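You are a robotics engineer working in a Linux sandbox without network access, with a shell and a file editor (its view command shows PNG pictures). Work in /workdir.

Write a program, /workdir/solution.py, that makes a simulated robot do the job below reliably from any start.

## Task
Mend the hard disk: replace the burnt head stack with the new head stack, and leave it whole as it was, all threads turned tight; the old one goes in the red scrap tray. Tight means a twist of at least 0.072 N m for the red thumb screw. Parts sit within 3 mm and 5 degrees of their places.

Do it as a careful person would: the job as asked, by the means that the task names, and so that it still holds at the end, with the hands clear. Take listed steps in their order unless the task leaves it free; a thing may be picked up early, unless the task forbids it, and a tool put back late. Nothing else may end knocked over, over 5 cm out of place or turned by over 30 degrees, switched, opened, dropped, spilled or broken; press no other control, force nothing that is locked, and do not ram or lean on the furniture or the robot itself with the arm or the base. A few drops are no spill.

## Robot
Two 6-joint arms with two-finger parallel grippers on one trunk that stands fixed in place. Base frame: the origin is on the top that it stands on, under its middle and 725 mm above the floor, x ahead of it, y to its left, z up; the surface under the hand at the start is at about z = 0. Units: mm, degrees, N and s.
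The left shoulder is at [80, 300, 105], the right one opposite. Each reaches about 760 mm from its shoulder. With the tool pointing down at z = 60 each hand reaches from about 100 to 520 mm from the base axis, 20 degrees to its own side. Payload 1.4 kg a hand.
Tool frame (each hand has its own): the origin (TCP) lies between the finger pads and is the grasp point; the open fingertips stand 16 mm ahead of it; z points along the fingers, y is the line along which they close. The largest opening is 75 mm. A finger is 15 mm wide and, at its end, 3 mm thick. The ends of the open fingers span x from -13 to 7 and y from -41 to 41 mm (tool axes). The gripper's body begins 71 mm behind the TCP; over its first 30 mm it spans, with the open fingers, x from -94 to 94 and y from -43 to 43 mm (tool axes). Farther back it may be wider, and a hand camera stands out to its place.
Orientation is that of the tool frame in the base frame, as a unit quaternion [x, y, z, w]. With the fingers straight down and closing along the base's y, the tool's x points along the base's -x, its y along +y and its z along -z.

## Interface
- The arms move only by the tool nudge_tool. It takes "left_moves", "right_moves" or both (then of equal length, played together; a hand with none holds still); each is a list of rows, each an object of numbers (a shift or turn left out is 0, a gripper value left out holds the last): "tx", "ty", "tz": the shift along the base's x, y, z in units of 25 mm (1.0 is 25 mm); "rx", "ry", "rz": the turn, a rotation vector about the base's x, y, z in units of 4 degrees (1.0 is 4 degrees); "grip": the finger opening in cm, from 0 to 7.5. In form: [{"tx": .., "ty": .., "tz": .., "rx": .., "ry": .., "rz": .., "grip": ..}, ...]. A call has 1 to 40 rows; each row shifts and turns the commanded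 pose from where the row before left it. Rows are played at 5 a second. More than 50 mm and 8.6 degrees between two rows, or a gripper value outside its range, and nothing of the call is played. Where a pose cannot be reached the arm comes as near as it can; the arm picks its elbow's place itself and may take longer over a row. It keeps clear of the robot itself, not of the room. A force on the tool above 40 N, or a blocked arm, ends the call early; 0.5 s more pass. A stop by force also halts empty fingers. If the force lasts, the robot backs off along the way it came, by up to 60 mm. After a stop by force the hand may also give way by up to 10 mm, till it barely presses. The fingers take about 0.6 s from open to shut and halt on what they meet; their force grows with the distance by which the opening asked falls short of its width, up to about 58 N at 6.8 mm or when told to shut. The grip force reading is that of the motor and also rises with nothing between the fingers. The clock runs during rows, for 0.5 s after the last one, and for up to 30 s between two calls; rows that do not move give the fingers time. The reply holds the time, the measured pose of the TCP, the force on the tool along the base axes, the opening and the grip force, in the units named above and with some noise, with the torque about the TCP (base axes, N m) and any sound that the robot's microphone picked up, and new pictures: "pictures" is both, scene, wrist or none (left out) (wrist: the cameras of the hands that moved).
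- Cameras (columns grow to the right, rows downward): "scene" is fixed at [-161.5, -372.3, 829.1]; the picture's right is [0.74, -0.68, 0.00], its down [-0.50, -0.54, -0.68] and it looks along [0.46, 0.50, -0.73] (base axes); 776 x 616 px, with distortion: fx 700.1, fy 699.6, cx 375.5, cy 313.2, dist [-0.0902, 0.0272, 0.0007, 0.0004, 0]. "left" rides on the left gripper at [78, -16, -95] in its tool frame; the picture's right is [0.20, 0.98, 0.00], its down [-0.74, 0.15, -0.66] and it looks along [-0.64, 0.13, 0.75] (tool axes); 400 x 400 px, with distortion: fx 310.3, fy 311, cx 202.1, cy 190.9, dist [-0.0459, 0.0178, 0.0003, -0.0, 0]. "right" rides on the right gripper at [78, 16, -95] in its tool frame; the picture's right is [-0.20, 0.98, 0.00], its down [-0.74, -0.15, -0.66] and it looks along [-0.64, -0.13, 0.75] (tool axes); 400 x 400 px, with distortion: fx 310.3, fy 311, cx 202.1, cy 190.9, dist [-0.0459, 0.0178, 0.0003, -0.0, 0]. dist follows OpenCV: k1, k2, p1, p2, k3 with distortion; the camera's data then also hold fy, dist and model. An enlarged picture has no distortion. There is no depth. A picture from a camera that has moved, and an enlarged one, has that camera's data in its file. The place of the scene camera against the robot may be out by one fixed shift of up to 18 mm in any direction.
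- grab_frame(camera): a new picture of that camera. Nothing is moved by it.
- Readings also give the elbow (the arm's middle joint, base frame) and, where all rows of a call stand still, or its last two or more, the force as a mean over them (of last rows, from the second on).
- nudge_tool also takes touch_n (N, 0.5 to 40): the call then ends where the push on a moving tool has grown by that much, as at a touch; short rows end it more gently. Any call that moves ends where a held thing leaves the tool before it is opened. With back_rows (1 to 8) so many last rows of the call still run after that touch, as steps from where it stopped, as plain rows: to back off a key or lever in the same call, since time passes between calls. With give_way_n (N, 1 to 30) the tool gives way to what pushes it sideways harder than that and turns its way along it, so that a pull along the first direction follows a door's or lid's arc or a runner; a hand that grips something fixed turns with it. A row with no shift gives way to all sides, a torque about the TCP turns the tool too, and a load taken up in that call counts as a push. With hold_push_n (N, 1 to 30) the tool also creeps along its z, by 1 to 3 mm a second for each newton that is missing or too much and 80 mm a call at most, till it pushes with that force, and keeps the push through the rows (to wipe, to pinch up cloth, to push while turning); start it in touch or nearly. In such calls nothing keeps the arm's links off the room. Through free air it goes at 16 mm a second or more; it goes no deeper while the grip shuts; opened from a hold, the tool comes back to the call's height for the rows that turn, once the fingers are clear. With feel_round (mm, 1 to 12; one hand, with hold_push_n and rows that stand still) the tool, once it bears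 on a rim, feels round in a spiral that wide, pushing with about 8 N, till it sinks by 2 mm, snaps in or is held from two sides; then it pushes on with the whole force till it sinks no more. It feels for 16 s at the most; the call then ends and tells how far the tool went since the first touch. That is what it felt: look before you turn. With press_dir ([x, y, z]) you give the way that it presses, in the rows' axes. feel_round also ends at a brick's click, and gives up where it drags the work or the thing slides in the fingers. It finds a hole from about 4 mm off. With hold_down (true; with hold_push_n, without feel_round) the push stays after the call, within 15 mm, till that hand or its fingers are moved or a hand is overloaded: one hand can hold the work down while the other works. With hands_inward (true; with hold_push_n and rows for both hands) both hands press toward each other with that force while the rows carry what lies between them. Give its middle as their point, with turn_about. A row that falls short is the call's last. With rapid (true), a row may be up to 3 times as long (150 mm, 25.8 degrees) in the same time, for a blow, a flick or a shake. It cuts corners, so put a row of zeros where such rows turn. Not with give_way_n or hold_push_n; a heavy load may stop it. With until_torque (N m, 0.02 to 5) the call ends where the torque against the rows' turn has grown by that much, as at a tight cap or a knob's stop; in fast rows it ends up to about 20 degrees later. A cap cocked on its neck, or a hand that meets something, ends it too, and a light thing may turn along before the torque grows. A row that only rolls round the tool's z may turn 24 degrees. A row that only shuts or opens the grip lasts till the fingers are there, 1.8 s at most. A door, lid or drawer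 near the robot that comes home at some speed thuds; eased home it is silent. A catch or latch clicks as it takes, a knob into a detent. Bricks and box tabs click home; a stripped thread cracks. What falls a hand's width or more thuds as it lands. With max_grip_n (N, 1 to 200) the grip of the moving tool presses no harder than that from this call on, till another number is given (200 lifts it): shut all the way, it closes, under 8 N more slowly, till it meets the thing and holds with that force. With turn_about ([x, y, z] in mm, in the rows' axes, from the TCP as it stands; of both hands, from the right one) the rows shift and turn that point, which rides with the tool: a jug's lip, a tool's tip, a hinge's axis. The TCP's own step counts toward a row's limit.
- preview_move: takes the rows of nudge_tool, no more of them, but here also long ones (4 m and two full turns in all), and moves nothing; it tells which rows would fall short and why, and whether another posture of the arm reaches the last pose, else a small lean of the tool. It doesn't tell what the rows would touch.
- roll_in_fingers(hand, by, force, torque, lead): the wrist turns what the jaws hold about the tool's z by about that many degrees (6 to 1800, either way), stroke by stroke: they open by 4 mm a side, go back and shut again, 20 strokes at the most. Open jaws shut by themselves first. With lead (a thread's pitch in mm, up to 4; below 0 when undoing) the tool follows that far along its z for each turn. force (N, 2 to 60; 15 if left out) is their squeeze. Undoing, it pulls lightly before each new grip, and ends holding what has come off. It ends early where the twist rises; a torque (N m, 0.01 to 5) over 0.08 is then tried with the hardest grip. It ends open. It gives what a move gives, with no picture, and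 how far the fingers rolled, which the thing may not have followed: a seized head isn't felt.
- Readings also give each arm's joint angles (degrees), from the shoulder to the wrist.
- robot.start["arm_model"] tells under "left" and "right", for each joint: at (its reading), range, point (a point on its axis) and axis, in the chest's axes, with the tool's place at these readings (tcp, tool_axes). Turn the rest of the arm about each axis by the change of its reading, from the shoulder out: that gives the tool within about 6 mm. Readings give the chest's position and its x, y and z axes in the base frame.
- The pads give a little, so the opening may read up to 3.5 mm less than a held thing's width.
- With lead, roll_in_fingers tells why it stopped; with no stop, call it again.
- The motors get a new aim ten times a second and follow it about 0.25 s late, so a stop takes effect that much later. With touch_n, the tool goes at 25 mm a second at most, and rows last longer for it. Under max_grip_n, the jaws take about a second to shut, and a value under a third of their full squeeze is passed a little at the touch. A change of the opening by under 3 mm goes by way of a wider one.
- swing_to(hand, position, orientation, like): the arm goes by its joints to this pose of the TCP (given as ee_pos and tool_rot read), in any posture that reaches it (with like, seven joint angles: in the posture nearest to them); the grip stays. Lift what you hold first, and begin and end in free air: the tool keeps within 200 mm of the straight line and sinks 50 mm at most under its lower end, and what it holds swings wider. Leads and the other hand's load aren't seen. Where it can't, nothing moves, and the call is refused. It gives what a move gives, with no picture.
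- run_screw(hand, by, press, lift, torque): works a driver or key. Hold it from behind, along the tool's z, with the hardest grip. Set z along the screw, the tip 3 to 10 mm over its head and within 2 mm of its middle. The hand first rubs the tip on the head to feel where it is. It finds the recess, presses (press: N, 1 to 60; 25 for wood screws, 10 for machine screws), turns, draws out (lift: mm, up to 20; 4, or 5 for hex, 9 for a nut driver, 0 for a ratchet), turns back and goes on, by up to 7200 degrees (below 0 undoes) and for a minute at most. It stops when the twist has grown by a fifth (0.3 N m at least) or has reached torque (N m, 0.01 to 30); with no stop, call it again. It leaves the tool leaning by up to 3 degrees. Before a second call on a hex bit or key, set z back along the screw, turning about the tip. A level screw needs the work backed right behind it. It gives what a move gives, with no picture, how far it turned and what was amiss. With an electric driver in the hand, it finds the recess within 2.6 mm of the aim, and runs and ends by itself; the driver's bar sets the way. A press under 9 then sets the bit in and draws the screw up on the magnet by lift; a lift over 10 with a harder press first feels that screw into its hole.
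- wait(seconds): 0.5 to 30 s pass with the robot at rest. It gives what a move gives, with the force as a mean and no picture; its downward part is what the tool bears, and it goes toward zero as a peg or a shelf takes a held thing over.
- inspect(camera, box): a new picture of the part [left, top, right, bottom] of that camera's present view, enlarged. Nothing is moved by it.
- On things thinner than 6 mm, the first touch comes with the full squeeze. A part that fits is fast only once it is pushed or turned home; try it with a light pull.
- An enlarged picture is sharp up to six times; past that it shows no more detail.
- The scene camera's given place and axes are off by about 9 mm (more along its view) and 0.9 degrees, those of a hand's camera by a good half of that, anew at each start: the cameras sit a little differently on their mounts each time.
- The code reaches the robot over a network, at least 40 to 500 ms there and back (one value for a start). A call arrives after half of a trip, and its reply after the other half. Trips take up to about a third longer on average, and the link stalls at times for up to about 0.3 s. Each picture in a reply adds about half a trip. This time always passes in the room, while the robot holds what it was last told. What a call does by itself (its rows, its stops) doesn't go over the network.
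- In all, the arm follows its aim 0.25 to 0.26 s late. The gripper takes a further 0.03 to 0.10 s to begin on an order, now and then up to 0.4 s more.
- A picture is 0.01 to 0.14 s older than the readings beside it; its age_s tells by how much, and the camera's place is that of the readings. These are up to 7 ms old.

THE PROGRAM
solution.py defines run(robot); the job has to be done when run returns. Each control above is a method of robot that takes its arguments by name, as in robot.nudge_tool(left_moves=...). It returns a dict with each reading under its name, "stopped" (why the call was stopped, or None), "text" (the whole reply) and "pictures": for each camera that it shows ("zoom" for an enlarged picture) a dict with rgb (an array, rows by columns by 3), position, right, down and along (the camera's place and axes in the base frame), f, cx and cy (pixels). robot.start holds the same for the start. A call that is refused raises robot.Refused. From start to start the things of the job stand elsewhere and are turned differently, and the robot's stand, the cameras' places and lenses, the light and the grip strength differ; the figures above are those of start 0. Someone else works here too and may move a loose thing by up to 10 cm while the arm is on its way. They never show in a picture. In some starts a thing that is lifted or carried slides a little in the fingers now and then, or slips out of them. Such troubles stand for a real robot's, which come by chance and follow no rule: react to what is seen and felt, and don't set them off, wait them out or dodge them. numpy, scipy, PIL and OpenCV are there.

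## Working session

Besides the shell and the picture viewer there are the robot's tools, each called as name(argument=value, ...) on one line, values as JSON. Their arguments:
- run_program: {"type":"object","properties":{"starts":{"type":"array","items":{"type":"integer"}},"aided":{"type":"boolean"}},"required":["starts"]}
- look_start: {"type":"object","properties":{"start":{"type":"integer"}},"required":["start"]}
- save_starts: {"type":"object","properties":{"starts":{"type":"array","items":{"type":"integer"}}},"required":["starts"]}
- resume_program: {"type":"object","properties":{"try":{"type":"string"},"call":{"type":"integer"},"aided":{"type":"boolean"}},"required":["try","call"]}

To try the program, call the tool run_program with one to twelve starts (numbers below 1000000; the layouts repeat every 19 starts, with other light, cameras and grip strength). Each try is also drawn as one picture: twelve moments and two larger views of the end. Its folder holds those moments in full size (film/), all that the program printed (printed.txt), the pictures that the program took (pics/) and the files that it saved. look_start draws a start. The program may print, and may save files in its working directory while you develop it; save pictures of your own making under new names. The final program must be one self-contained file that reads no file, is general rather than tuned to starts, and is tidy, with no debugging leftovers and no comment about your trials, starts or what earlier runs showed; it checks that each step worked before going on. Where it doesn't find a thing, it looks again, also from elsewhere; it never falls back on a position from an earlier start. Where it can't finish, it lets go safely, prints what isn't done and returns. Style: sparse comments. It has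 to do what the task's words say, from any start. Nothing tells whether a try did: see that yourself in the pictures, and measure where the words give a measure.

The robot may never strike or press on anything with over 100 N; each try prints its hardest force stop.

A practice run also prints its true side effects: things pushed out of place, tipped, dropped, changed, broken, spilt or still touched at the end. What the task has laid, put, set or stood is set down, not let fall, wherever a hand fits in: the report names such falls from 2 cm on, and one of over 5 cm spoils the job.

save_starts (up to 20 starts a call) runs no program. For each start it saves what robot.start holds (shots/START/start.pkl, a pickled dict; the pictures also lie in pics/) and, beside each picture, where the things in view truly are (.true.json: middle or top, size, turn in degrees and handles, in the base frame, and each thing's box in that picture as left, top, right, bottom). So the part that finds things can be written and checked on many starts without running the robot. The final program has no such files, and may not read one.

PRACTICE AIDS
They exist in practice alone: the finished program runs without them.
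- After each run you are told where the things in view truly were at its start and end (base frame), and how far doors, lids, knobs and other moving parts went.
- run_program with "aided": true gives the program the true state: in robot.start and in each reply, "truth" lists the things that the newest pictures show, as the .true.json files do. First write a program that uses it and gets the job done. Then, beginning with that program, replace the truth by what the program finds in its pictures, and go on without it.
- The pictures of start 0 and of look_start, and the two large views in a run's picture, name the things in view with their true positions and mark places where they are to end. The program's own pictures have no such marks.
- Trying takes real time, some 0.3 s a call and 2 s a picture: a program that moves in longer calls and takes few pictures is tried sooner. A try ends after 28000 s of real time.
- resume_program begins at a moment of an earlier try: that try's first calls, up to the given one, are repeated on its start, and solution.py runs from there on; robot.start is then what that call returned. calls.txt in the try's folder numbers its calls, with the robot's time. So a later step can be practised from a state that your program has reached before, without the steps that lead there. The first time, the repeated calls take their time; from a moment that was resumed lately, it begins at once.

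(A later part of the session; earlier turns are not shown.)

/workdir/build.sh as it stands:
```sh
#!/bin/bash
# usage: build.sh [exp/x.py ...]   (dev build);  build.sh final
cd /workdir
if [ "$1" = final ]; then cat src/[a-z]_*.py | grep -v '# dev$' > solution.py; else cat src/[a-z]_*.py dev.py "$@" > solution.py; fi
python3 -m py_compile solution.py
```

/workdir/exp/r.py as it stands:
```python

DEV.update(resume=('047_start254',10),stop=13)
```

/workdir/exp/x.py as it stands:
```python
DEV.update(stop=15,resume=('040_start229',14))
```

run_program(starts=[312,313,314,315,316,317,318,323,324,325,329,330])

```text
start 312: the program ran to its end; ended at 1756 s after 846 calls; force stops 0; side effects: none; picture: runs/050_start312/film.png
truly, at the start (base frame, mm): new head stack middle [312.0, 300.0, 9.0], turned 88.0 degrees; hard disk cover middle [310.0, 100.0, 32.0], turned -90.0 degrees; red thumb screw middle [244.0, 144.0, 34.0], turned -90.0 degrees; red thumb screw middle [376.0, 143.0, 34.0], turned -90.0 degrees; red thumb screw middle [244.0, 57.0, 34.0], turned -90.0 degrees; red thumb screw middle [376.0, 56.0, 34.0], turned -90.0 degrees; red scrap tray top [445.0, 260.0, 4.0], turned -90.0 degrees; red scrap tray middle [445.0, 260.0, 12.0], turned -90.0 degrees; screw holder middle [340.0, 265.0, 6.0], turned -90.0 degrees; slim laptop drive middle [465.0, -250.0, 23.0], turned -90.0 degrees; yellow shock pad middle [460.0, -345.0, 3.0], turned -96.0 degrees; orange sealing frame middle [302.0, -255.0, 7.0], turned -88.0 degrees; bridge board middle [440.0, -420.0, 8.0], turned -85.0 degrees; head stack stand middle [258.0, 265.0, 12.0], turned -90.0 degrees; rugged case shell middle [310.0, -420.0, 23.0], turned -90.0 degrees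; hard disk body middle [310.0, 100.0, 17.0], turned -90.0 degrees
truly, at the end (base frame, mm): new head stack middle [270.0, 102.0, 22.0], turned -91.0 degrees; hard disk cover middle [310.0, 100.0, 32.0], turned -90.0 degrees; red thumb screw middle [244.0, 144.0, 34.0], turned -31.0 degrees; red thumb screw middle [376.0, 143.0, 34.0], turned -42.0 degrees; red thumb screw middle [244.0, 57.0, 34.0], turned 53.0 degrees; red thumb screw middle [376.0, 56.0, 34.0], turned 71.0 degrees; burnt head stack middle [444.0, 255.0, 11.0], turned -69.0 degrees; red scrap tray top [445.0, 260.0, 4.0], turned -90.0 degrees; rugged case lid middle [302.0, -585.0, 6.0], turned -92.0 degrees; rugged case shell middle [310.0, -420.0, 23.0], turned -90.0 degrees; folded teal t-shirt middle [274.0, 678.0, 29.0], turned -89.0 degrees; folded teal t-shirt middle [281.0, 681.0, 9.0], turned -91.0 degrees; screw holder middle [337.0, 266.0, 6.0], turned -90.0 degrees; head stack stand middle [258.0, 265.0, 12.0], turned -90.0 degrees; orange sealing frame middle [302.0, -255.0, 7.0], turned -88.0 degrees; red scrap tray middle [445.0, 260.0, 12.0], turned -90.0 degrees
The disk is mended.

start 313: the program ran to its end; ended at 1902 s after 829 calls; force stops 0; side effects: none; picture: runs/050_start313/film.png
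truly, at the start (base frame, mm): new head stack middle [307.0, 166.0, 7.0], turned 92.0 degrees; hard disk cover middle [310.0, 50.0, 32.0], turned -90.0 degrees; red thumb screw middle [244.0, 94.0, 34.0], turned -90.0 degrees; red thumb screw middle [376.0, 93.0, 34.0], turned -90.0 degrees; red thumb screw middle [244.0, 7.0, 34.0], turned -90.0 degrees; red thumb screw middle [376.0, 6.0, 34.0], turned -90.0 degrees; red scrap tray top [445.0, 210.0, 4.0], turned -90.0 degrees; slim laptop drive middle [465.0, -300.0, 23.0], turned -90.0 degrees; drive rest middle [465.0, -300.0, 9.0], turned -90.0 degrees; red scrap tray middle [445.0, 210.0, 12.0], turned -90.0 degrees; screw holder middle [340.0, 215.0, 6.0], turned -90.0 degrees; orange sealing frame middle [302.0, -305.0, 7.0], turned -88.0 degrees; yellow shock pad middle [460.0, -395.0, 3.0], turned -96.0 degrees; head stack stand middle [258.0, 215.0, 12.0], turned -90.0 degrees; bridge board middle [440.0, -470.0, 8.0], turned -85.0 degrees; rugged case shell middle [310.0, -470.0, 23.0], turned -90.0 degrees
truly, at the end (base frame, mm): hard disk cover middle [310.0, 50.0, 32.0], turned -90.0 degrees; red thumb screw middle [244.0, 94.0, 34.0], turned -10.0 degrees; red thumb screw middle [376.0, 93.0, 34.0], turned -37.0 degrees; red thumb screw middle [244.0, 7.0, 34.0], turned 47.0 degrees; red thumb screw middle [376.0, 6.0, 34.0], turned 59.0 degrees; burnt head stack middle [445.0, 207.0, 11.0], turned -68.0 degrees; red scrap tray top [445.0, 210.0, 4.0], turned -90.0 degrees; rugged case shell middle [310.0, -470.0, 23.0], turned -90.0 degrees; rugged case lid middle [302.0, -635.0, 6.0], turned -92.0 degrees; bridge board middle [440.0, -470.0, 8.0], turned -85.0 degrees; yellow shock pad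 middle [460.0, -395.0, 3.0], turned -96.0 degrees; orange sealing frame middle [302.0, -305.0, 7.0], turned -88.0 degrees; slim laptop drive middle [465.0, -300.0, 23.0], turned -90.0 degrees; drive rest middle [465.0, -300.0, 9.0], turned -90.0 degrees; portable drive leaflet middle [634.0, -470.0, 133.0], turned -90.0 degrees; head stack stand middle [258.0, 215.0, 12.0], turned -90.0 degrees
The disk is mended.

start 314: the program ran to its end; ended at 1960 s after 878 calls; force stops 0; side effects: none; picture: runs/050_start314/film.png
truly, at the start (base frame, mm): new head stack middle [412.0, -51.0, 7.0], turned -128.0 degrees; hard disk cover middle [260.0, 0.0, 32.0], turned -90.0 degrees; red thumb screw middle [194.0, 44.0, 34.0], turned -90.0 degrees; red thumb screw middle [326.0, 43.0, 34.0], turned -90.0 degrees; red thumb screw middle [194.0, -43.0, 34.0], turned -90.0 degrees; red thumb screw middle [326.0, -44.0, 34.0], turned -90.0 degrees; red scrap tray top [395.0, 160.0, 4.0], turned -90.0 degrees; slim laptop drive middle [415.0, -350.0, 23.0], turned -90.0 degrees; drive rest middle [415.0, -350.0, 9.0], turned -90.0 degrees; red scrap tray middle [395.0, 160.0, 12.0], turned -90.0 degrees; yellow shock pad middle [410.0, -445.0, 3.0], turned -96.0 degrees; orange sealing frame middle [252.0, -355.0, 7.0], turned -88.0 degrees; screw holder middle [290.0, 165.0, 6.0], turned -90.0 degrees; bridge board middle [390.0, -520.0, 8.0], turned -85.0 degrees; head stack stand middle [208.0, 165.0, 12.0], turned -90.0 degrees; hard disk leaflet middle [570.0, -62.0, 133.0], turned -89.0 degrees
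truly, at the end (base frame, mm): hard disk cover middle [260.0, 0.0, 32.0], turned -90.0 degrees; red thumb screw middle [194.0, 44.0, 34.0], turned 5.0 degrees; red thumb screw middle [326.0, 43.0, 34.0], turned -34.0 degrees; red thumb screw middle [194.0, -43.0, 34.0], turned 59.0 degrees; red thumb screw middle [326.0, -44.0, 34.0], turned 60.0 degrees; burnt head stack middle [396.0, 155.0, 11.0], turned -69.0 degrees; red scrap tray top [395.0, 160.0, 4.0], turned -90.0 degrees; rugged case shell middle [260.0, -520.0, 23.0], turned -90.0 degrees; bridge board middle [390.0, -520.0, 8.0], turned -85.0 degrees; yellow shock pad middle [410.0, -445.0, 3.0], turned -96.0 degrees; rugged case lid middle [252.0, -685.0, 6.0], turned -92.0 degrees; orange sealing frame middle [252.0, -355.0, 7.0], turned -88.0 degrees; slim laptop drive middle [415.0, -350.0, 23.0], turned -90.0 degrees; drive rest middle [415.0, -350.0, 9.0], turned -90.0 degrees; portable drive leaflet middle [584.0, -520.0, 133.0], turned -90.0 degrees
The disk is mended.

start 315: the program ran to its end; ended at 1783 s after 855 calls; force stops 0; side effects: none; picture: runs/050_start315/film.png
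truly, at the start (base frame, mm): new head stack middle [379.0, 244.0, 19.0], turned -10.0 degrees; hard disk cover middle [310.0, 50.0, 32.0], turned -90.0 degrees; red thumb screw middle [244.0, 94.0, 34.0], turned -90.0 degrees; red thumb screw middle [376.0, 93.0, 34.0], turned -90.0 degrees; red thumb screw middle [244.0, 7.0, 34.0], turned -90.0 degrees; red thumb screw middle [376.0, 6.0, 34.0], turned -90.0 degrees; red scrap tray top [470.0, 121.0, 4.0], turned 90.0 degrees; screw holder middle [386.0, 256.0, 6.0], turned -88.0 degrees; slim laptop drive middle [465.0, -300.0, 23.0], turned -90.0 degrees; orange sealing frame middle [302.0, -305.0, 7.0], turned -88.0 degrees; yellow shock pad middle [460.0, -395.0, 3.0], turned -96.0 degrees; head stack stand middle [258.0, 215.0, 12.0], turned -90.0 degrees; red scrap tray middle [470.0, 121.0, 12.0], turned 90.0 degrees; bridge board middle [440.0, -470.0, 8.0], turned -85.0 degrees; rugged case shell middle [310.0, -470.0, 23.0], turned -90.0 degrees; hard disk body middle [310.0, 50.0, 17.0], turned -90.0 degrees
truly, at the end (base frame, mm): new head stack middle [270.0, 52.0, 22.0], turned -90.0 degrees; hard disk cover middle [310.0, 50.0, 32.0], turned -90.0 degrees; red thumb screw middle [244.0, 94.0, 34.0], turned -2.0 degrees; red thumb screw middle [376.0, 93.0, 34.0], turned -32.0 degrees; red thumb screw middle [244.0, 7.0, 34.0], turned 54.0 degrees; red thumb screw middle [376.0, 6.0, 34.0], turned 65.0 degrees; burnt head stack middle [475.0, 129.0, 11.0], turned 112.0 degrees; red scrap tray top [470.0, 121.0, 4.0], turned 90.0 degrees; rugged case shell middle [310.0, -470.0, 23.0], turned -90.0 degrees; folded teal t-shirt middle [274.0, 628.0, 29.0], turned -89.0 degrees; folded teal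 t-shirt middle [281.0, 631.0, 9.0], turned -91.0 degrees; rugged case lid middle [302.0, -635.0, 6.0], turned -92.0 degrees; bridge board middle [440.0, -470.0, 8.0], turned -85.0 degrees; orange sealing frame middle [302.0, -305.0, 7.0], turned -88.0 degrees; slim laptop drive middle [465.0, -300.0, 23.0], turned -90.0 degrees; screw holder middle [383.0, 256.0, 6.0], turned -88.0 degrees
The disk is mended.

start 316: the program ran to its end; ended at 1917 s after 851 calls; force stops 0; side effects: none; picture: runs/050_start316/film.png
truly, at the start (base frame, mm): new head stack middle [345.0, -75.0, 7.0], turned 109.0 degrees; hard disk cover middle [260.0, 50.0, 32.0], turned -90.0 degrees; red thumb screw middle [194.0, 94.0, 34.0], turned -90.0 degrees; red thumb screw middle [326.0, 93.0, 34.0], turned -90.0 degrees; red thumb screw middle [194.0, 7.0, 34.0], turned -90.0 degrees; red thumb screw middle [326.0, 6.0, 34.0], turned -90.0 degrees; red scrap tray top [395.0, 210.0, 4.0], turned -90.0 degrees; slim laptop drive middle [415.0, -300.0, 23.0], turned -90.0 degrees; red scrap tray middle [395.0, 210.0, 12.0], turned -90.0 degrees; yellow shock pad middle [410.0, -395.0, 3.0], turned -96.0 degrees; screw holder middle [290.0, 215.0, 6.0], turned -90.0 degrees; orange sealing frame middle [252.0, -305.0, 7.0], turned -88.0 degrees; bridge board middle [390.0, -470.0, 8.0], turned -85.0 degrees; head stack stand middle [208.0, 215.0, 12.0], turned -90.0 degrees; portable drive leaflet middle [584.0, -470.0, 133.0], turned -90.0 degrees; hard disk body middle [260.0, 50.0, 17.0], turned -90.0 degrees
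truly, at the end (base frame, mm): hard disk cover middle [260.0, 50.0, 32.0], turned -90.0 degrees; red thumb screw middle [194.0, 94.0, 34.0], turned -14.0 degrees; red thumb screw middle [326.0, 93.0, 34.0], turned -29.0 degrees; red thumb screw middle [194.0, 7.0, 34.0], turned 58.0 degrees; red thumb screw middle [326.0, 6.0, 34.0], turned 62.0 degrees; burnt head stack middle [394.0, 208.0, 11.0], turned -69.0 degrees; red scrap tray top [395.0, 210.0, 4.0], turned -90.0 degrees; rugged case shell middle [260.0, -470.0, 23.0], turned -90.0 degrees; folded teal t-shirt middle [224.0, 628.0, 29.0], turned -89.0 degrees; bridge board middle [390.0, -470.0, 8.0], turned -85.0 degrees; rugged case lid middle [252.0, -635.0, 6.0], turned -92.0 degrees; folded teal t-shirt middle [231.0, 631.0, 9.0], turned -91.0 degrees; orange sealing frame middle [252.0, -305.0, 7.0], turned -88.0 degrees; slim laptop drive middle [415.0, -300.0, 23.0], turned -90.0 degrees; portable drive leaflet middle [584.0, -470.0, 133.0], turned -90.0 degrees; screw holder middle [289.0, 215.0, 6.0], turned -90.0 degrees
The disk is mended.

start 317: the program ran to its end; ended at 1771 s after 853 calls; force stops 0; side effects: none; picture: runs/050_start317/film.png
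truly, at the start (base frame, mm): new head stack middle [362.0, -147.0, 7.0], turned 78.0 degrees; hard disk cover middle [260.0, 0.0, 32.0], turned -90.0 degrees; red thumb screw middle [194.0, 44.0, 34.0], turned -90.0 degrees; red thumb screw middle [326.0, 43.0, 34.0], turned -90.0 degrees; red thumb screw middle [194.0, -43.0, 34.0], turned -90.0 degrees; red thumb screw middle [326.0, -44.0, 34.0], turned -90.0 degrees; red scrap tray top [395.0, 160.0, 4.0], turned -90.0 degrees; slim laptop drive middle [415.0, -350.0, 23.0], turned -90.0 degrees; red scrap tray middle [395.0, 160.0, 12.0], turned -90.0 degrees; yellow shock pad middle [410.0, -445.0, 3.0], turned -96.0 degrees; orange sealing frame middle [252.0, -355.0, 7.0], turned -88.0 degrees; screw holder middle [290.0, 165.0, 6.0], turned -90.0 degrees; head stack stand middle [208.0, 165.0, 12.0], turned -90.0 degrees; hard disk leaflet middle [587.0, 68.0, 133.0], turned -90.0 degrees; portable drive leaflet middle [584.0, -520.0, 133.0], turned -90.0 degrees; hard disk body middle [260.0, 0.0, 17.0], turned -90.0 degrees
truly, at the end (base frame, mm): hard disk cover middle [260.0, 0.0, 32.0], turned -90.0 degrees; red thumb screw middle [194.0, 44.0, 34.0], turned -11.0 degrees; red thumb screw middle [326.0, 43.0, 34.0], turned -36.0 degrees; red thumb screw middle [194.0, -43.0, 34.0], turned 49.0 degrees; red thumb screw middle [326.0, -44.0, 34.0], turned 58.0 degrees; burnt head stack middle [395.0, 156.0, 11.0], turned -69.0 degrees; red scrap tray top [395.0, 160.0, 4.0], turned -90.0 degrees; rugged case shell middle [260.0, -520.0, 23.0], turned -90.0 degrees; folded teal t-shirt middle [224.0, 578.0, 29.0], turned -89.0 degrees; folded teal t-shirt middle [231.0, 581.0, 9.0], turned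 -91.0 degrees; bridge board middle [390.0, -520.0, 8.0], turned -85.0 degrees; yellow shock pad middle [410.0, -445.0, 3.0], turned -96.0 degrees; rugged case lid middle [252.0, -685.0, 6.0], turned -92.0 degrees; orange sealing frame middle [252.0, -355.0, 7.0], turned -88.0 degrees; slim laptop drive middle [415.0, -350.0, 23.0], turned -90.0 degrees; portable drive leaflet middle [584.0, -520.0, 133.0], turned -90.0 degrees
The disk is mended.

start 318: the program ran to its end; ended at 1804 s after 821 calls; force stops 0; side effects: none; picture: runs/050_start318/film.png
truly, at the start (base frame, mm): new head stack middle [222.0, -78.0, 7.0], turned -90.0 degrees; hard disk cover middle [260.0, 100.0, 32.0], turned -90.0 degrees; red thumb screw middle [194.0, 144.0, 34.0], turned -90.0 degrees; red thumb screw middle [326.0, 143.0, 34.0], turned -90.0 degrees; red thumb screw middle [194.0, 57.0, 34.0], turned -90.0 degrees; red thumb screw middle [326.0, 56.0, 34.0], turned -90.0 degrees; red scrap tray top [395.0, 260.0, 4.0], turned -90.0 degrees; slim laptop drive middle [415.0, -250.0, 23.0], turned -90.0 degrees; red scrap tray middle [395.0, 260.0, 12.0], turned -90.0 degrees; drive rest middle [415.0, -250.0, 9.0], turned -90.0 degrees; yellow shock pad middle [410.0, -345.0, 3.0], turned -96.0 degrees; screw holder middle [290.0, 265.0, 6.0], turned -90.0 degrees; bridge board middle [390.0, -420.0, 8.0], turned -85.0 degrees; orange sealing frame middle [252.0, -255.0, 7.0], turned -88.0 degrees; hard disk leaflet middle [569.0, 165.0, 133.0], turned -89.0 degrees; rugged case shell middle [260.0, -420.0, 23.0], turned -90.0 degrees
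truly, at the end (base frame, mm): hard disk cover middle [260.0, 100.0, 32.0], turned -90.0 degrees; red thumb screw middle [194.0, 144.0, 34.0], turned -12.0 degrees; red thumb screw middle [326.0, 143.0, 34.0], turned -32.0 degrees; red thumb screw middle [194.0, 57.0, 34.0], turned 61.0 degrees; red thumb screw middle [326.0, 56.0, 34.0], turned 61.0 degrees; burnt head stack middle [394.0, 258.0, 11.0], turned -69.0 degrees; red scrap tray top [395.0, 260.0, 4.0], turned -90.0 degrees; rugged case lid middle [252.0, -585.0, 6.0], turned -92.0 degrees; rugged case shell middle [260.0, -420.0, 23.0], turned -90.0 degrees; bridge board middle [390.0, -420.0, 8.0], turned -85.0 degrees; folded teal t-shirt middle [224.0, 678.0, 29.0], turned -89.0 degrees; folded teal t-shirt middle [231.0, 681.0, 9.0], turned -91.0 degrees; yellow shock pad middle [410.0, -345.0, 3.0], turned -96.0 degrees; screw holder middle [287.0, 267.0, 6.0], turned -90.0 degrees; portable drive leaflet middle [584.0, -420.0, 133.0], turned -90.0 degrees; red scrap tray middle [395.0, 260.0, 12.0], turned -90.0 degrees
The disk is mended.

start 323: the program ran to its end; ended at 1745 s after 817 calls; force stops 0; side effects: none; picture: runs/050_start323/film.png
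truly, at the start (base frame, mm): new head stack middle [102.0, 44.0, 7.0], turned 82.0 degrees; hard disk cover middle [260.0, 0.0, 32.0], turned -90.0 degrees; red thumb screw middle [194.0, 44.0, 34.0], turned -90.0 degrees; red thumb screw middle [326.0, 43.0, 34.0], turned -90.0 degrees; red thumb screw middle [194.0, -43.0, 34.0], turned -90.0 degrees; red thumb screw middle [326.0, -44.0, 34.0], turned -90.0 degrees; red scrap tray top [395.0, 160.0, 4.0], turned -90.0 degrees; slim laptop drive middle [415.0, -350.0, 23.0], turned -90.0 degrees; drive rest middle [415.0, -350.0, 9.0], turned -90.0 degrees; red scrap tray middle [395.0, 160.0, 12.0], turned -90.0 degrees; yellow shock pad middle [410.0, -445.0, 3.0], turned -96.0 degrees; orange sealing frame middle [252.0, -355.0, 7.0], turned -88.0 degrees; screw holder middle [290.0, 165.0, 6.0], turned -90.0 degrees; head stack stand middle [208.0, 165.0, 12.0], turned -90.0 degrees; bridge board middle [390.0, -520.0, 8.0], turned -85.0 degrees; rugged case shell middle [260.0, -520.0, 23.0], turned -90.0 degrees
truly, at the end (base frame, mm): hard disk cover middle [261.0, 0.0, 32.0], turned -90.0 degrees; red thumb screw middle [194.0, 44.0, 34.0], turned 0.0 degrees; red thumb screw middle [326.0, 43.0, 34.0], turned -41.0 degrees; red thumb screw middle [194.0, -43.0, 34.0], turned 53.0 degrees; red thumb screw middle [326.0, -44.0, 34.0], turned 58.0 degrees; burnt head stack middle [396.0, 154.0, 11.0], turned -69.0 degrees; red scrap tray top [395.0, 160.0, 4.0], turned -90.0 degrees; rugged case shell middle [260.0, -520.0, 23.0], turned -90.0 degrees; bridge board middle [390.0, -520.0, 8.0], turned -85.0 degrees; yellow shock pad middle [410.0, -445.0, 3.0], turned -96.0 degrees; rugged case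 lid middle [252.0, -685.0, 6.0], turned -92.0 degrees; folded teal t-shirt middle [224.0, 578.0, 29.0], turned -89.0 degrees; orange sealing frame middle [252.0, -355.0, 7.0], turned -88.0 degrees; slim laptop drive middle [415.0, -350.0, 23.0], turned -90.0 degrees; drive rest middle [415.0, -350.0, 9.0], turned -90.0 degrees; portable drive leaflet middle [584.0, -520.0, 133.0], turned -90.0 degrees
The disk is mended.

start 324: the program ran to its end; ended at 1870 s after 900 calls; force stops 0; side effects: none; picture: runs/050_start324/film.png
truly, at the start (base frame, mm): new head stack middle [314.0, 104.0, 7.0], turned -176.0 degrees; hard disk cover middle [310.0, 0.0, 32.0], turned -90.0 degrees; red thumb screw middle [244.0, 44.0, 34.0], turned -90.0 degrees; red thumb screw middle [376.0, 43.0, 34.0], turned -90.0 degrees; red thumb screw middle [244.0, -43.0, 34.0], turned -90.0 degrees; red thumb screw middle [376.0, -44.0, 34.0], turned -90.0 degrees; red scrap tray top [445.0, 160.0, 4.0], turned -90.0 degrees; slim laptop drive middle [465.0, -350.0, 23.0], turned -90.0 degrees; orange sealing frame middle [302.0, -355.0, 7.0], turned -88.0 degrees; screw holder middle [340.0, 165.0, 6.0], turned -90.0 degrees; red scrap tray middle [445.0, 160.0, 12.0], turned -90.0 degrees; yellow shock pad middle [460.0, -445.0, 3.0], turned -96.0 degrees; head stack stand middle [258.0, 165.0, 12.0], turned -90.0 degrees; bridge board middle [440.0, -520.0, 8.0], turned -85.0 degrees; hard disk leaflet middle [629.0, 80.0, 133.0], turned -90.0 degrees; hard disk body middle [310.0, 0.0, 17.0], turned -90.0 degrees
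truly, at the end (base frame, mm): hard disk cover middle [310.0, 0.0, 32.0], turned -90.0 degrees; red thumb screw middle [244.0, 44.0, 34.0], turned -17.0 degrees; red thumb screw middle [376.0, 43.0, 34.0], turned -36.0 degrees; red thumb screw middle [244.0, -43.0, 34.0], turned 35.0 degrees; red thumb screw middle [376.0, -44.0, 34.0], turned 66.0 degrees; burnt head stack middle [439.0, 159.0, 11.0], turned -69.0 degrees; red scrap tray top [445.0, 160.0, 4.0], turned -90.0 degrees; folded teal t-shirt middle [274.0, 578.0, 29.0], turned -89.0 degrees; folded teal t-shirt middle [281.0, 581.0, 9.0], turned -91.0 degrees; rugged case shell middle [310.0, -520.0, 23.0], turned -90.0 degrees; bridge board middle [440.0, -520.0, 8.0], turned -85.0 degrees; orange sealing frame middle [302.0, -355.0, 7.0], turned -88.0 degrees; yellow shock pad middle [460.0, -445.0, 3.0], turned -96.0 degrees; rugged case lid middle [302.0, -685.0, 6.0], turned -92.0 degrees; slim laptop drive middle [465.0, -350.0, 23.0], turned -90.0 degrees; portable drive leaflet middle [634.0, -520.0, 133.0], turned -90.0 degrees
The disk is mended.

start 325: the program ran to its end; ended at 2018 s after 848 calls; force stops 0; side effects: none; picture: runs/050_start325/film.png
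truly, at the start (base frame, mm): new head stack middle [90.0, 79.0, 12.0], turned 1.0 degrees; hard disk cover middle [260.0, 0.0, 32.0], turned -90.0 degrees; red thumb screw middle [194.0, 44.0, 34.0], turned -90.0 degrees; red thumb screw middle [326.0, 43.0, 34.0], turned -90.0 degrees; red thumb screw middle [194.0, -43.0, 34.0], turned -90.0 degrees; red thumb screw middle [326.0, -44.0, 34.0], turned -90.0 degrees; red scrap tray top [403.0, 46.0, 4.0], turned -95.0 degrees; slim laptop drive middle [415.0, -350.0, 23.0], turned -90.0 degrees; yellow shock pad middle [410.0, -445.0, 3.0], turned -96.0 degrees; orange sealing frame middle [252.0, -355.0, 7.0], turned -88.0 degrees; screw holder middle [290.0, 165.0, 6.0], turned -90.0 degrees; red scrap tray middle [403.0, 46.0, 12.0], turned -95.0 degrees; portable drive leaflet middle [584.0, -520.0, 133.0], turned -90.0 degrees; hard disk leaflet middle [589.0, 25.0, 133.0], turned -91.0 degrees; hard disk body middle [260.0, 0.0, 17.0], turned -90.0 degrees; folded teal t-shirt middle [224.0, 578.0, 29.0], turned -89.0 degrees
truly, at the end (base frame, mm): hard disk cover middle [260.0, 0.0, 32.0], turned -90.0 degrees; red thumb screw middle [194.0, 44.0, 34.0], turned -4.0 degrees; red thumb screw middle [326.0, 43.0, 34.0], turned -26.0 degrees; red thumb screw middle [194.0, -43.0, 34.0], turned 52.0 degrees; red thumb screw middle [326.0, -44.0, 34.0], turned 60.0 degrees; burnt head stack middle [403.0, 48.0, 11.0], turned -74.0 degrees; red scrap tray top [403.0, 46.0, 4.0], turned -95.0 degrees; rugged case shell middle [260.0, -520.0, 23.0], turned -90.0 degrees; folded teal t-shirt middle [224.0, 578.0, 29.0], turned -89.0 degrees; bridge board middle [390.0, -520.0, 8.0], turned -85.0 degrees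; folded teal t-shirt middle [231.0, 581.0, 9.0], turned -91.0 degrees; yellow shock pad middle [410.0, -445.0, 3.0], turned -96.0 degrees; rugged case lid middle [252.0, -685.0, 6.0], turned -92.0 degrees; orange sealing frame middle [252.0, -355.0, 7.0], turned -88.0 degrees; portable drive leaflet middle [584.0, -520.0, 133.0], turned -90.0 degrees; screw holder middle [285.0, 168.0, 6.0], turned -90.0 degrees
The disk is mended.

start 329: the program ran to its end; ended at 1962 s after 899 calls; force stops 0; side effects: none; picture: runs/050_start329/film.png
truly, at the start (base frame, mm): new head stack middle [290.0, -95.0, 7.0], turned 11.0 degrees; hard disk cover middle [210.0, 0.0, 32.0], turned -90.0 degrees; red thumb screw middle [144.0, 44.0, 34.0], turned -90.0 degrees; red thumb screw middle [276.0, 43.0, 34.0], turned -90.0 degrees; red thumb screw middle [144.0, -43.0, 34.0], turned -90.0 degrees; red thumb screw middle [276.0, -44.0, 34.0], turned -90.0 degrees; red scrap tray top [345.0, 160.0, 4.0], turned -90.0 degrees; slim laptop drive middle [365.0, -350.0, 23.0], turned -90.0 degrees; red scrap tray middle [345.0, 160.0, 12.0], turned -90.0 degrees; yellow shock pad middle [360.0, -445.0, 3.0], turned -96.0 degrees; screw holder middle [240.0, 165.0, 6.0], turned -90.0 degrees; orange sealing frame middle [202.0, -355.0, 7.0], turned -88.0 degrees; portable drive leaflet middle [534.0, -520.0, 133.0], turned -90.0 degrees; hard disk leaflet middle [517.0, 25.0, 133.0], turned -90.0 degrees; head stack stand middle [158.0, 165.0, 12.0], turned -90.0 degrees; hard disk body middle [210.0, 0.0, 17.0], turned -90.0 degrees
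truly, at the end (base frame, mm): hard disk cover middle [210.0, 0.0, 32.0], turned -90.0 degrees; red thumb screw middle [144.0, 44.0, 34.0], turned -19.0 degrees; red thumb screw middle [276.0, 43.0, 34.0], turned -36.0 degrees; red thumb screw middle [144.0, -43.0, 34.0], turned 52.0 degrees; red thumb screw middle [276.0, -44.0, 34.0], turned 57.0 degrees; burnt head stack middle [351.0, 163.0, 11.0], turned 111.0 degrees; red scrap tray top [345.0, 160.0, 4.0], turned -90.0 degrees; bridge board middle [340.0, -520.0, 8.0], turned -85.0 degrees; rugged case shell middle [210.0, -520.0, 23.0], turned -90.0 degrees; yellow shock pad middle [360.0, -445.0, 3.0], turned -96.0 degrees; folded teal t-shirt middle [174.0, 578.0, 29.0], turned -89.0 degrees; folded teal t-shirt middle [181.0, 581.0, 9.0], turned -91.0 degrees; rugged case lid middle [202.0, -685.0, 6.0], turned -92.0 degrees; slim laptop drive middle [365.0, -350.0, 23.0], turned -90.0 degrees; portable drive leaflet middle [534.0, -520.0, 133.0], turned -90.0 degrees; orange sealing frame middle [202.0, -355.0, 7.0], turned -88.0 degrees
The disk is mended.

start 330: the program ran to its end; ended at 2058 s after 1070 calls; force stops 0; side effects: none; picture: runs/050_start330/film.png
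truly, at the start (base frame, mm): new head stack middle [278.0, 132.0, 13.0], turned -90.0 degrees; hard disk cover middle [260.0, 0.0, 32.0], turned -90.0 degrees; red thumb screw middle [194.0, 44.0, 34.0], turned -90.0 degrees; red thumb screw middle [326.0, 43.0, 34.0], turned -90.0 degrees; red thumb screw middle [194.0, -43.0, 34.0], turned -90.0 degrees; red thumb screw middle [326.0, -44.0, 34.0], turned -90.0 degrees; red scrap tray top [395.0, 160.0, 4.0], turned -90.0 degrees; slim laptop drive middle [415.0, -350.0, 23.0], turned -90.0 degrees; red scrap tray middle [395.0, 160.0, 12.0], turned -90.0 degrees; yellow shock pad middle [410.0, -445.0, 3.0], turned -96.0 degrees; orange sealing frame middle [252.0, -355.0, 7.0], turned -88.0 degrees; screw holder middle [299.0, 156.0, 6.0], turned -87.0 degrees; head stack stand middle [208.0, 165.0, 12.0], turned -90.0 degrees; bridge board middle [390.0, -520.0, 8.0], turned -85.0 degrees; rugged case shell middle [260.0, -520.0, 23.0], turned -90.0 degrees; portable drive leaflet middle [584.0, -520.0, 133.0], turned -90.0 degrees
truly, at the end (base frame, mm): hard disk cover middle [260.0, 0.0, 32.0], turned -90.0 degrees; red thumb screw middle [194.0, 44.0, 34.0], turned -19.0 degrees; red thumb screw middle [326.0, 43.0, 34.0], turned -30.0 degrees; red thumb screw middle [194.0, -43.0, 34.0], turned 32.0 degrees; red thumb screw middle [326.0, -44.0, 34.0], turned 111.0 degrees; burnt head stack middle [397.0, 158.0, 11.0], turned -70.0 degrees; red scrap tray top [395.0, 160.0, 4.0], turned -90.0 degrees; rugged case shell middle [260.0, -520.0, 23.0], turned -90.0 degrees; folded teal t-shirt middle [224.0, 578.0, 29.0], turned -89.0 degrees; folded teal t-shirt middle [231.0, 581.0, 9.0], turned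 -91.0 degrees; bridge board middle [390.0, -520.0, 8.0], turned -85.0 degrees; yellow shock pad middle [410.0, -445.0, 3.0], turned -96.0 degrees; rugged case lid middle [252.0, -685.0, 6.0], turned -92.0 degrees; orange sealing frame middle [252.0, -355.0, 7.0], turned -88.0 degrees; slim laptop drive middle [415.0, -350.0, 23.0], turned -90.0 degrees; portable drive leaflet middle [584.0, -520.0, 133.0], turned -90.0 degrees
Trouble in the step 'lay the new head stack ready': the new head stack moved.
Trouble in the step 'lay the new head stack ready': no hand can move the new head stack to a free spot.
Trouble in the step 'lay the new head stack ready': no hand can move the new head stack to a free spot.
Trouble in the step 'lay the new head stack ready': the fingers did not close on the new head stack.
Trouble in the step 'lay the new head stack ready': the fingers did not close on the new head stack.
Trouble in the step 'lay the new head stack ready': the fingers did not close on the new head stack.
Trouble in the step 'lay the new head stack ready': the fingers did not close on the new head stack.
The disk is mended.
```

```bash
cd /workdir; cp solution.py solution_050.py.keep; ls runs/050_start330/pics | head -150 | tr '\n' ' '; cat mont.py
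```

```text
000_left.json 000_left.png 000_right.json 000_right.png 000_scene.json 000_scene.png 001_zoom.json 001_zoom.png 002_zoom.json 002_zoom.png 003_zoom.json 003_zoom.png 004_zoom.json 004_zoom.png 008_zoom.json 008_zoom.png 009_zoom.json 009_zoom.png 010_zoom.json 010_zoom.png 011_zoom.json 011_zoom.png 012_zoom.json 012_zoom.png 013_zoom.json 013_zoom.png 014_zoom.json 014_zoom.png 015_zoom.json 015_zoom.png 016_zoom.json 016_zoom.png 017_zoom.json 017_zoom.png 019_zoom.json 019_zoom.png 020_zoom.json 020_zoom.png 023_zoom.json 023_zoom.png 025_zoom.json 025_zoom.png 028_zoom.json 028_zoom.png 030_zoom.json 030_zoom.png 033_zoom.json 033_zoom.png 034_zoom.json 034_zoom.png 038_zoom.json 038_zoom.png 042_zoom.json 042_zoom.png 044_zoom.json 044_zoom.png 051_zoom.json 051_zoom.png 057_zoom.json 057_zoom.png 058_zoom.json 058_zoom.png 061_zoom.json 061_zoom.png 064_zoom.json 064_zoom.png 065_zoom.json 065_zoom.png 069_zoom.json 069_zoom.png 072_zoom.json 072_zoom.png 073_zoom.json 073_zoom.png 076_zoom.json 076_zoom.png 080_zoom.json 080_zoom.png 083_zoom.json 083_zoom.png 093_zoom.json 093_zoom.png 1003_zoom.json 1003_zoom.png 1008_zoom.json 1008_zoom.png 1009_zoom.json 1009_zoom.png 1040_zoom.json 1040_zoom.png 1041_zoom.json 1041_zoom.png 1056_zoom.json 1056_zoom.png 1060_zoom.json 1060_zoom.png 1062_zoom.json 1062_zoom.png 1065_zoom.json 1065_zoom.png 1070_zoom.json 1070_zoom.png 1072_zoom.json 1072_zoom.png 1073_zoom.json 1073_zoom.png 1076_zoom.json 1076_zoom.png 1077_zoom.json 1077_zoom.png 1085_zoom.json 1085_zoom.png 108_zoom.json 108_zoom.png 1092_zoom.json 1092_zoom.png 1096_zoom.json 1096_zoom.png 1097_zoom.json 1097_zoom.png 109_zoom.json 109_zoom.png 1126_zoom.json 1126_zoom.png 1127_zoom.json 1127_zoom.png 112_zoom.json 112_zoom.png 117_zoom.json 117_zoom.png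 119_zoom.json 119_zoom.png 122_zoom.json 122_zoom.png 138_zoom.json 138_zoom.png 139_zoom.json 139_zoom.png 141_zoom.json 141_zoom.png 146_zoom.json 146_zoom.png 148_zoom.json 148_zoom.png 152_zoom.json 152_zoom.png 167_zoom.json 167_zoom.png 168_zoom.json 168_zoom.png import sys,cv2,numpy as np,os
def mont(files,out,cols=4,h=400):
    ims=[]
    for f in files:
        im=cv2.imread(f) if isinstance(f,str) else f
        im=cv2.resize(im,(int(im.shape[1]*h/im.shape[0]),h),interpolation=cv2.INTER_AREA if im.shape[0]>h else cv2.INTER_CUBIC)
        if isinstance(f,str): cv2.putText(im,os.path.basename(f)[:-4],(4,14),0,0.45,(0,255,255),1)
        ims.append(im)
    w=max(i.shape[1] for i in ims)
    ims=[np.pad(i,((0,2),(0,w-i.shape[1]+2),(0,0))) for i in ims]
    cols=min(cols,len(ims))
    while len(ims)%cols: ims.append(ims[0]*0)
    cv2.imwrite(out,np.vstack([np.hstack(ims[i:i+cols]) for i in range(0,len(ims),cols)]))
if __name__=='__main__':
    mont(sys.argv[3:],'/workdir/v/a.jpg',int(sys.argv[1]),int(sys.argv[2]))
```

View /workdir/runs/050_start330/film.png

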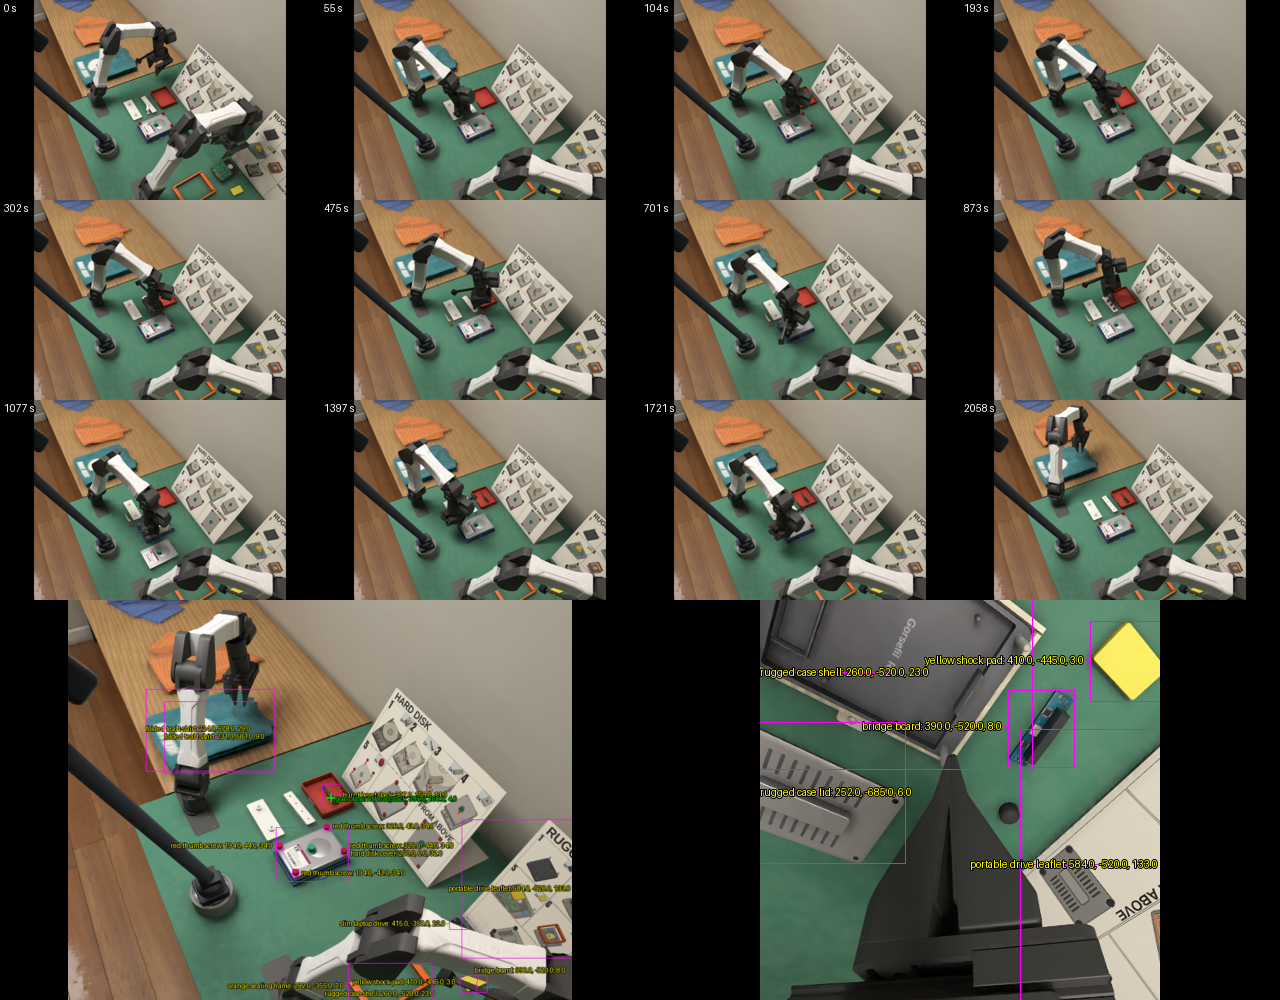

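```bash
cd /workdir/runs/050_start330/pics && python3 /workdir/mont.py 6 320 $(for n in 033 042 044 051 057 058 064 072 080 083 093 108 109 117 119 122 138 146 148 152 167; do echo ${n}_zoom.png; done) $(ls 1[7-9]?_zoom.png 2[0-6]?_zoom.png | head -15)
```

```text
(no output)
```

View /workdir/v/a.jpg

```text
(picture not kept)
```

```bash
cd /workdir && echo "
DEV.update(stop=2)" > exp/r.py && ./build.sh exp/r.py && sed -n 40,58p runs/050_start330/calls.txt
```

```text
40 56.3 s nudge_tool
41 57.1 s swing_to
42 59.7 s nudge_tool
43 59.7 s inspect
44 60.8 s nudge_tool
45 63.6 s nudge_tool
46 67.4 s nudge_tool
47 67.4 s inspect
48 67.6 s inspect
49 73.2 s nudge_tool
50 73.3 s inspect
51 78.6 s nudge_tool
52 78.7 s inspect
53 78.9 s inspect
54 80.1 s swing_to
55 85.0 s nudge_tool
56 85.1 s inspect
57 90.3 s nudge_tool
58 90.3 s inspect
```

run_program(starts=[330,349,368,387])

```text
start 330: the program ran to its end; ended at 95 s after 67 calls; force stops 0; side effects: none; picture: runs/051_start330/film.png
truly, at the start (base frame, mm): new head stack middle [278.0, 132.0, 13.0], turned -90.0 degrees; hard disk cover middle [260.0, 0.0, 32.0], turned -90.0 degrees; red thumb screw middle [194.0, 44.0, 34.0], turned -90.0 degrees; red thumb screw middle [326.0, 43.0, 34.0], turned -90.0 degrees; red thumb screw middle [194.0, -43.0, 34.0], turned -90.0 degrees; red thumb screw middle [326.0, -44.0, 34.0], turned -90.0 degrees; red scrap tray top [395.0, 160.0, 4.0], turned -90.0 degrees; slim laptop drive middle [415.0, -350.0, 23.0], turned -90.0 degrees; red scrap tray middle [395.0, 160.0, 12.0], turned -90.0 degrees; yellow shock pad middle [410.0, -445.0, 3.0], turned -96.0 degrees; orange sealing frame middle [252.0, -355.0, 7.0], turned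 -88.0 degrees; screw holder middle [299.0, 156.0, 6.0], turned -87.0 degrees; head stack stand middle [208.0, 165.0, 12.0], turned -90.0 degrees; bridge board middle [390.0, -520.0, 8.0], turned -85.0 degrees; rugged case shell middle [260.0, -520.0, 23.0], turned -90.0 degrees; portable drive leaflet middle [584.0, -520.0, 133.0], turned -90.0 degrees
truly, at the end (base frame, mm): new head stack middle [156.0, 116.0, 7.0], turned -65.0 degrees; hard disk cover middle [260.0, 0.0, 32.0], turned -90.0 degrees; red thumb screw middle [194.0, 44.0, 34.0], turned -90.0 degrees; red thumb screw middle [326.0, 43.0, 34.0], turned -90.0 degrees; red thumb screw middle [194.0, -43.0, 34.0], turned -90.0 degrees; red thumb screw middle [326.0, -44.0, 34.0], turned -90.0 degrees; red scrap tray top [395.0, 160.0, 4.0], turned -90.0 degrees; head stack stand middle [208.0, 165.0, 12.0], turned -90.0 degrees; rugged case shell middle [260.0, -520.0, 23.0], turned -90.0 degrees; bridge board middle [390.0, -520.0, 8.0], turned -85.0 degrees; screw holder middle [299.0, 156.0, 6.0], turned -87.0 degrees; yellow shock pad middle [410.0, -445.0, 3.0], turned -96.0 degrees; hard disk body middle [260.0, 0.0, 17.0], turned -90.0 degrees; rugged case lid middle [252.0, -685.0, 6.0], turned -92.0 degrees; orange sealing frame middle [252.0, -355.0, 7.0], turned -88.0 degrees; slim laptop drive middle [415.0, -350.0, 23.0], turned -90.0 degrees

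start 349: the program ran to its end; ended at 101 s after 60 calls; force stops 0; side effects: none; picture: runs/051_start349/film.png
truly, at the start (base frame, mm): new head stack middle [278.0, 132.0, 13.0], turned -90.0 degrees; hard disk cover middle [260.0, 0.0, 32.0], turned -90.0 degrees; red thumb screw middle [194.0, 44.0, 34.0], turned -90.0 degrees; red thumb screw middle [326.0, 43.0, 34.0], turned -90.0 degrees; red thumb screw middle [194.0, -43.0, 34.0], turned -90.0 degrees; red thumb screw middle [326.0, -44.0, 34.0], turned -90.0 degrees; red scrap tray top [395.0, 160.0, 4.0], turned -90.0 degrees; slim laptop drive middle [415.0, -350.0, 23.0], turned -90.0 degrees; red scrap tray middle [395.0, 160.0, 12.0], turned -90.0 degrees; yellow shock pad middle [410.0, -445.0, 3.0], turned -96.0 degrees; orange sealing frame middle [252.0, -355.0, 7.0], turned -88.0 degrees; screw holder middle [299.0, 156.0, 6.0], turned -87.0 degrees; head stack stand middle [208.0, 165.0, 12.0], turned -90.0 degrees; portable drive leaflet middle [584.0, -520.0, 133.0], turned -90.0 degrees; hard disk leaflet middle [561.0, -3.0, 133.0], turned -91.0 degrees; hard disk body middle [260.0, 0.0, 17.0], turned -90.0 degrees
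truly, at the end (base frame, mm): new head stack middle [296.0, 281.0, 7.0], turned -90.0 degrees; hard disk cover middle [260.0, 0.0, 32.0], turned -90.0 degrees; red thumb screw middle [194.0, 44.0, 34.0], turned -90.0 degrees; red thumb screw middle [326.0, 43.0, 34.0], turned -90.0 degrees; red thumb screw middle [194.0, -43.0, 34.0], turned -90.0 degrees; red thumb screw middle [326.0, -44.0, 34.0], turned -90.0 degrees; red scrap tray top [395.0, 160.0, 4.0], turned -90.0 degrees; rugged case shell middle [260.0, -520.0, 23.0], turned -90.0 degrees; bridge board middle [390.0, -520.0, 8.0], turned -85.0 degrees; screw holder middle [299.0, 156.0, 6.0], turned -87.0 degrees; head stack stand middle [208.0, 165.0, 12.0], turned -90.0 degrees; red scrap tray middle [395.0, 160.0, 12.0], turned -90.0 degrees; yellow shock pad middle [410.0, -445.0, 3.0], turned -96.0 degrees; rugged case lid middle [252.0, -685.0, 6.0], turned -92.0 degrees; orange sealing frame middle [252.0, -355.0, 7.0], turned -88.0 degrees; slim laptop drive middle [415.0, -350.0, 23.0], turned -90.0 degrees

start 368: the program ran to its end; ended at 112 s after 68 calls; force stops 0; side effects: none; picture: runs/051_start368/film.png
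truly, at the start (base frame, mm): new head stack middle [278.0, 132.0, 13.0], turned -90.0 degrees; hard disk cover middle [260.0, 0.0, 32.0], turned -90.0 degrees; red thumb screw middle [194.0, 44.0, 34.0], turned -90.0 degrees; red thumb screw middle [326.0, 43.0, 34.0], turned -90.0 degrees; red thumb screw middle [194.0, -43.0, 34.0], turned -90.0 degrees; red thumb screw middle [326.0, -44.0, 34.0], turned -90.0 degrees; red scrap tray top [395.0, 160.0, 4.0], turned -90.0 degrees; slim laptop drive middle [415.0, -350.0, 23.0], turned -90.0 degrees; red scrap tray middle [395.0, 160.0, 12.0], turned -90.0 degrees; yellow shock pad middle [410.0, -445.0, 3.0], turned -96.0 degrees; orange sealing frame middle [252.0, -355.0, 7.0], turned -88.0 degrees; screw holder middle [299.0, 156.0, 6.0], turned -87.0 degrees; head stack stand middle [208.0, 165.0, 12.0], turned -90.0 degrees; bridge board middle [390.0, -520.0, 8.0], turned -85.0 degrees; rugged case shell middle [260.0, -520.0, 23.0], turned -90.0 degrees; portable drive leaflet middle [584.0, -520.0, 133.0], turned -90.0 degrees
truly, at the end (base frame, mm): new head stack middle [155.0, 116.0, 7.0], turned -65.0 degrees; hard disk cover middle [260.0, 0.0, 32.0], turned -90.0 degrees; red thumb screw middle [194.0, 44.0, 34.0], turned -90.0 degrees; red thumb screw middle [326.0, 43.0, 34.0], turned -90.0 degrees; red thumb screw middle [194.0, -43.0, 34.0], turned -90.0 degrees; red thumb screw middle [326.0, -44.0, 34.0], turned -90.0 degrees; red scrap tray top [395.0, 160.0, 4.0], turned -90.0 degrees; head stack stand middle [208.0, 165.0, 12.0], turned -90.0 degrees; rugged case shell middle [260.0, -520.0, 23.0], turned -90.0 degrees; bridge board middle [390.0, -520.0, 8.0], turned -85.0 degrees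; screw holder middle [300.0, 156.0, 6.0], turned -86.0 degrees; yellow shock pad middle [410.0, -445.0, 3.0], turned -96.0 degrees; hard disk body middle [260.0, 0.0, 17.0], turned -90.0 degrees; rugged case lid middle [252.0, -685.0, 6.0], turned -92.0 degrees; orange sealing frame middle [252.0, -355.0, 7.0], turned -88.0 degrees; slim laptop drive middle [415.0, -350.0, 23.0], turned -90.0 degrees

start 387: the program ran to its end; ended at 83 s after 61 calls; force stops 0; side effects: none; picture: runs/051_start387/film.png
truly, at the start (base frame, mm): new head stack middle [278.0, 132.0, 13.0], turned -90.0 degrees; hard disk cover middle [260.0, 0.0, 32.0], turned -90.0 degrees; red thumb screw middle [194.0, 44.0, 34.0], turned -90.0 degrees; red thumb screw middle [326.0, 43.0, 34.0], turned -90.0 degrees; red thumb screw middle [194.0, -43.0, 34.0], turned -90.0 degrees; red scrap tray top [395.0, 160.0, 4.0], turned -90.0 degrees; slim laptop drive middle [415.0, -350.0, 23.0], turned -90.0 degrees; red scrap tray middle [395.0, 160.0, 12.0], turned -90.0 degrees; yellow shock pad middle [410.0, -445.0, 3.0], turned -96.0 degrees; orange sealing frame middle [252.0, -355.0, 7.0], turned -88.0 degrees; screw holder middle [299.0, 156.0, 6.0], turned -87.0 degrees; head stack stand middle [208.0, 165.0, 12.0], turned -90.0 degrees; portable drive leaflet middle [584.0, -520.0, 133.0], turned -90.0 degrees; hard disk leaflet middle [561.0, -3.0, 133.0], turned -91.0 degrees; hard disk body middle [260.0, 0.0, 17.0], turned -90.0 degrees; folded teal t-shirt middle [224.0, 578.0, 29.0], turned -89.0 degrees
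truly, at the end (base frame, mm): new head stack middle [190.0, -95.0, 7.0], turned -115.0 degrees; hard disk cover middle [260.0, 0.0, 32.0], turned -90.0 degrees; red thumb screw middle [194.0, 44.0, 34.0], turned -90.0 degrees; red thumb screw middle [194.0, -43.0, 34.0], turned -90.0 degrees; red thumb screw middle [326.0, -44.0, 34.0], turned -90.0 degrees; red scrap tray top [395.0, 160.0, 4.0], turned -90.0 degrees; rugged case shell middle [260.0, -520.0, 23.0], turned -90.0 degrees; hard disk body middle [260.0, 0.0, 17.0], turned -90.0 degrees; bridge board middle [390.0, -520.0, 8.0], turned -85.0 degrees; yellow shock pad middle [410.0, -445.0, 3.0], turned -96.0 degrees; rugged case lid middle [252.0, -685.0, 6.0], turned -92.0 degrees; portable drive leaflet middle [584.0, -520.0, 133.0], turned -90.0 degrees; head stack stand middle [208.0, 165.0, 12.0], turned -90.0 degrees; screw holder middle [299.0, 156.0, 6.0], turned -87.0 degrees; red scrap tray middle [395.0, 160.0, 12.0], turned -90.0 degrees; hard disk leaflet middle [561.0, -3.0, 133.0], turned -91.0 degrees
```

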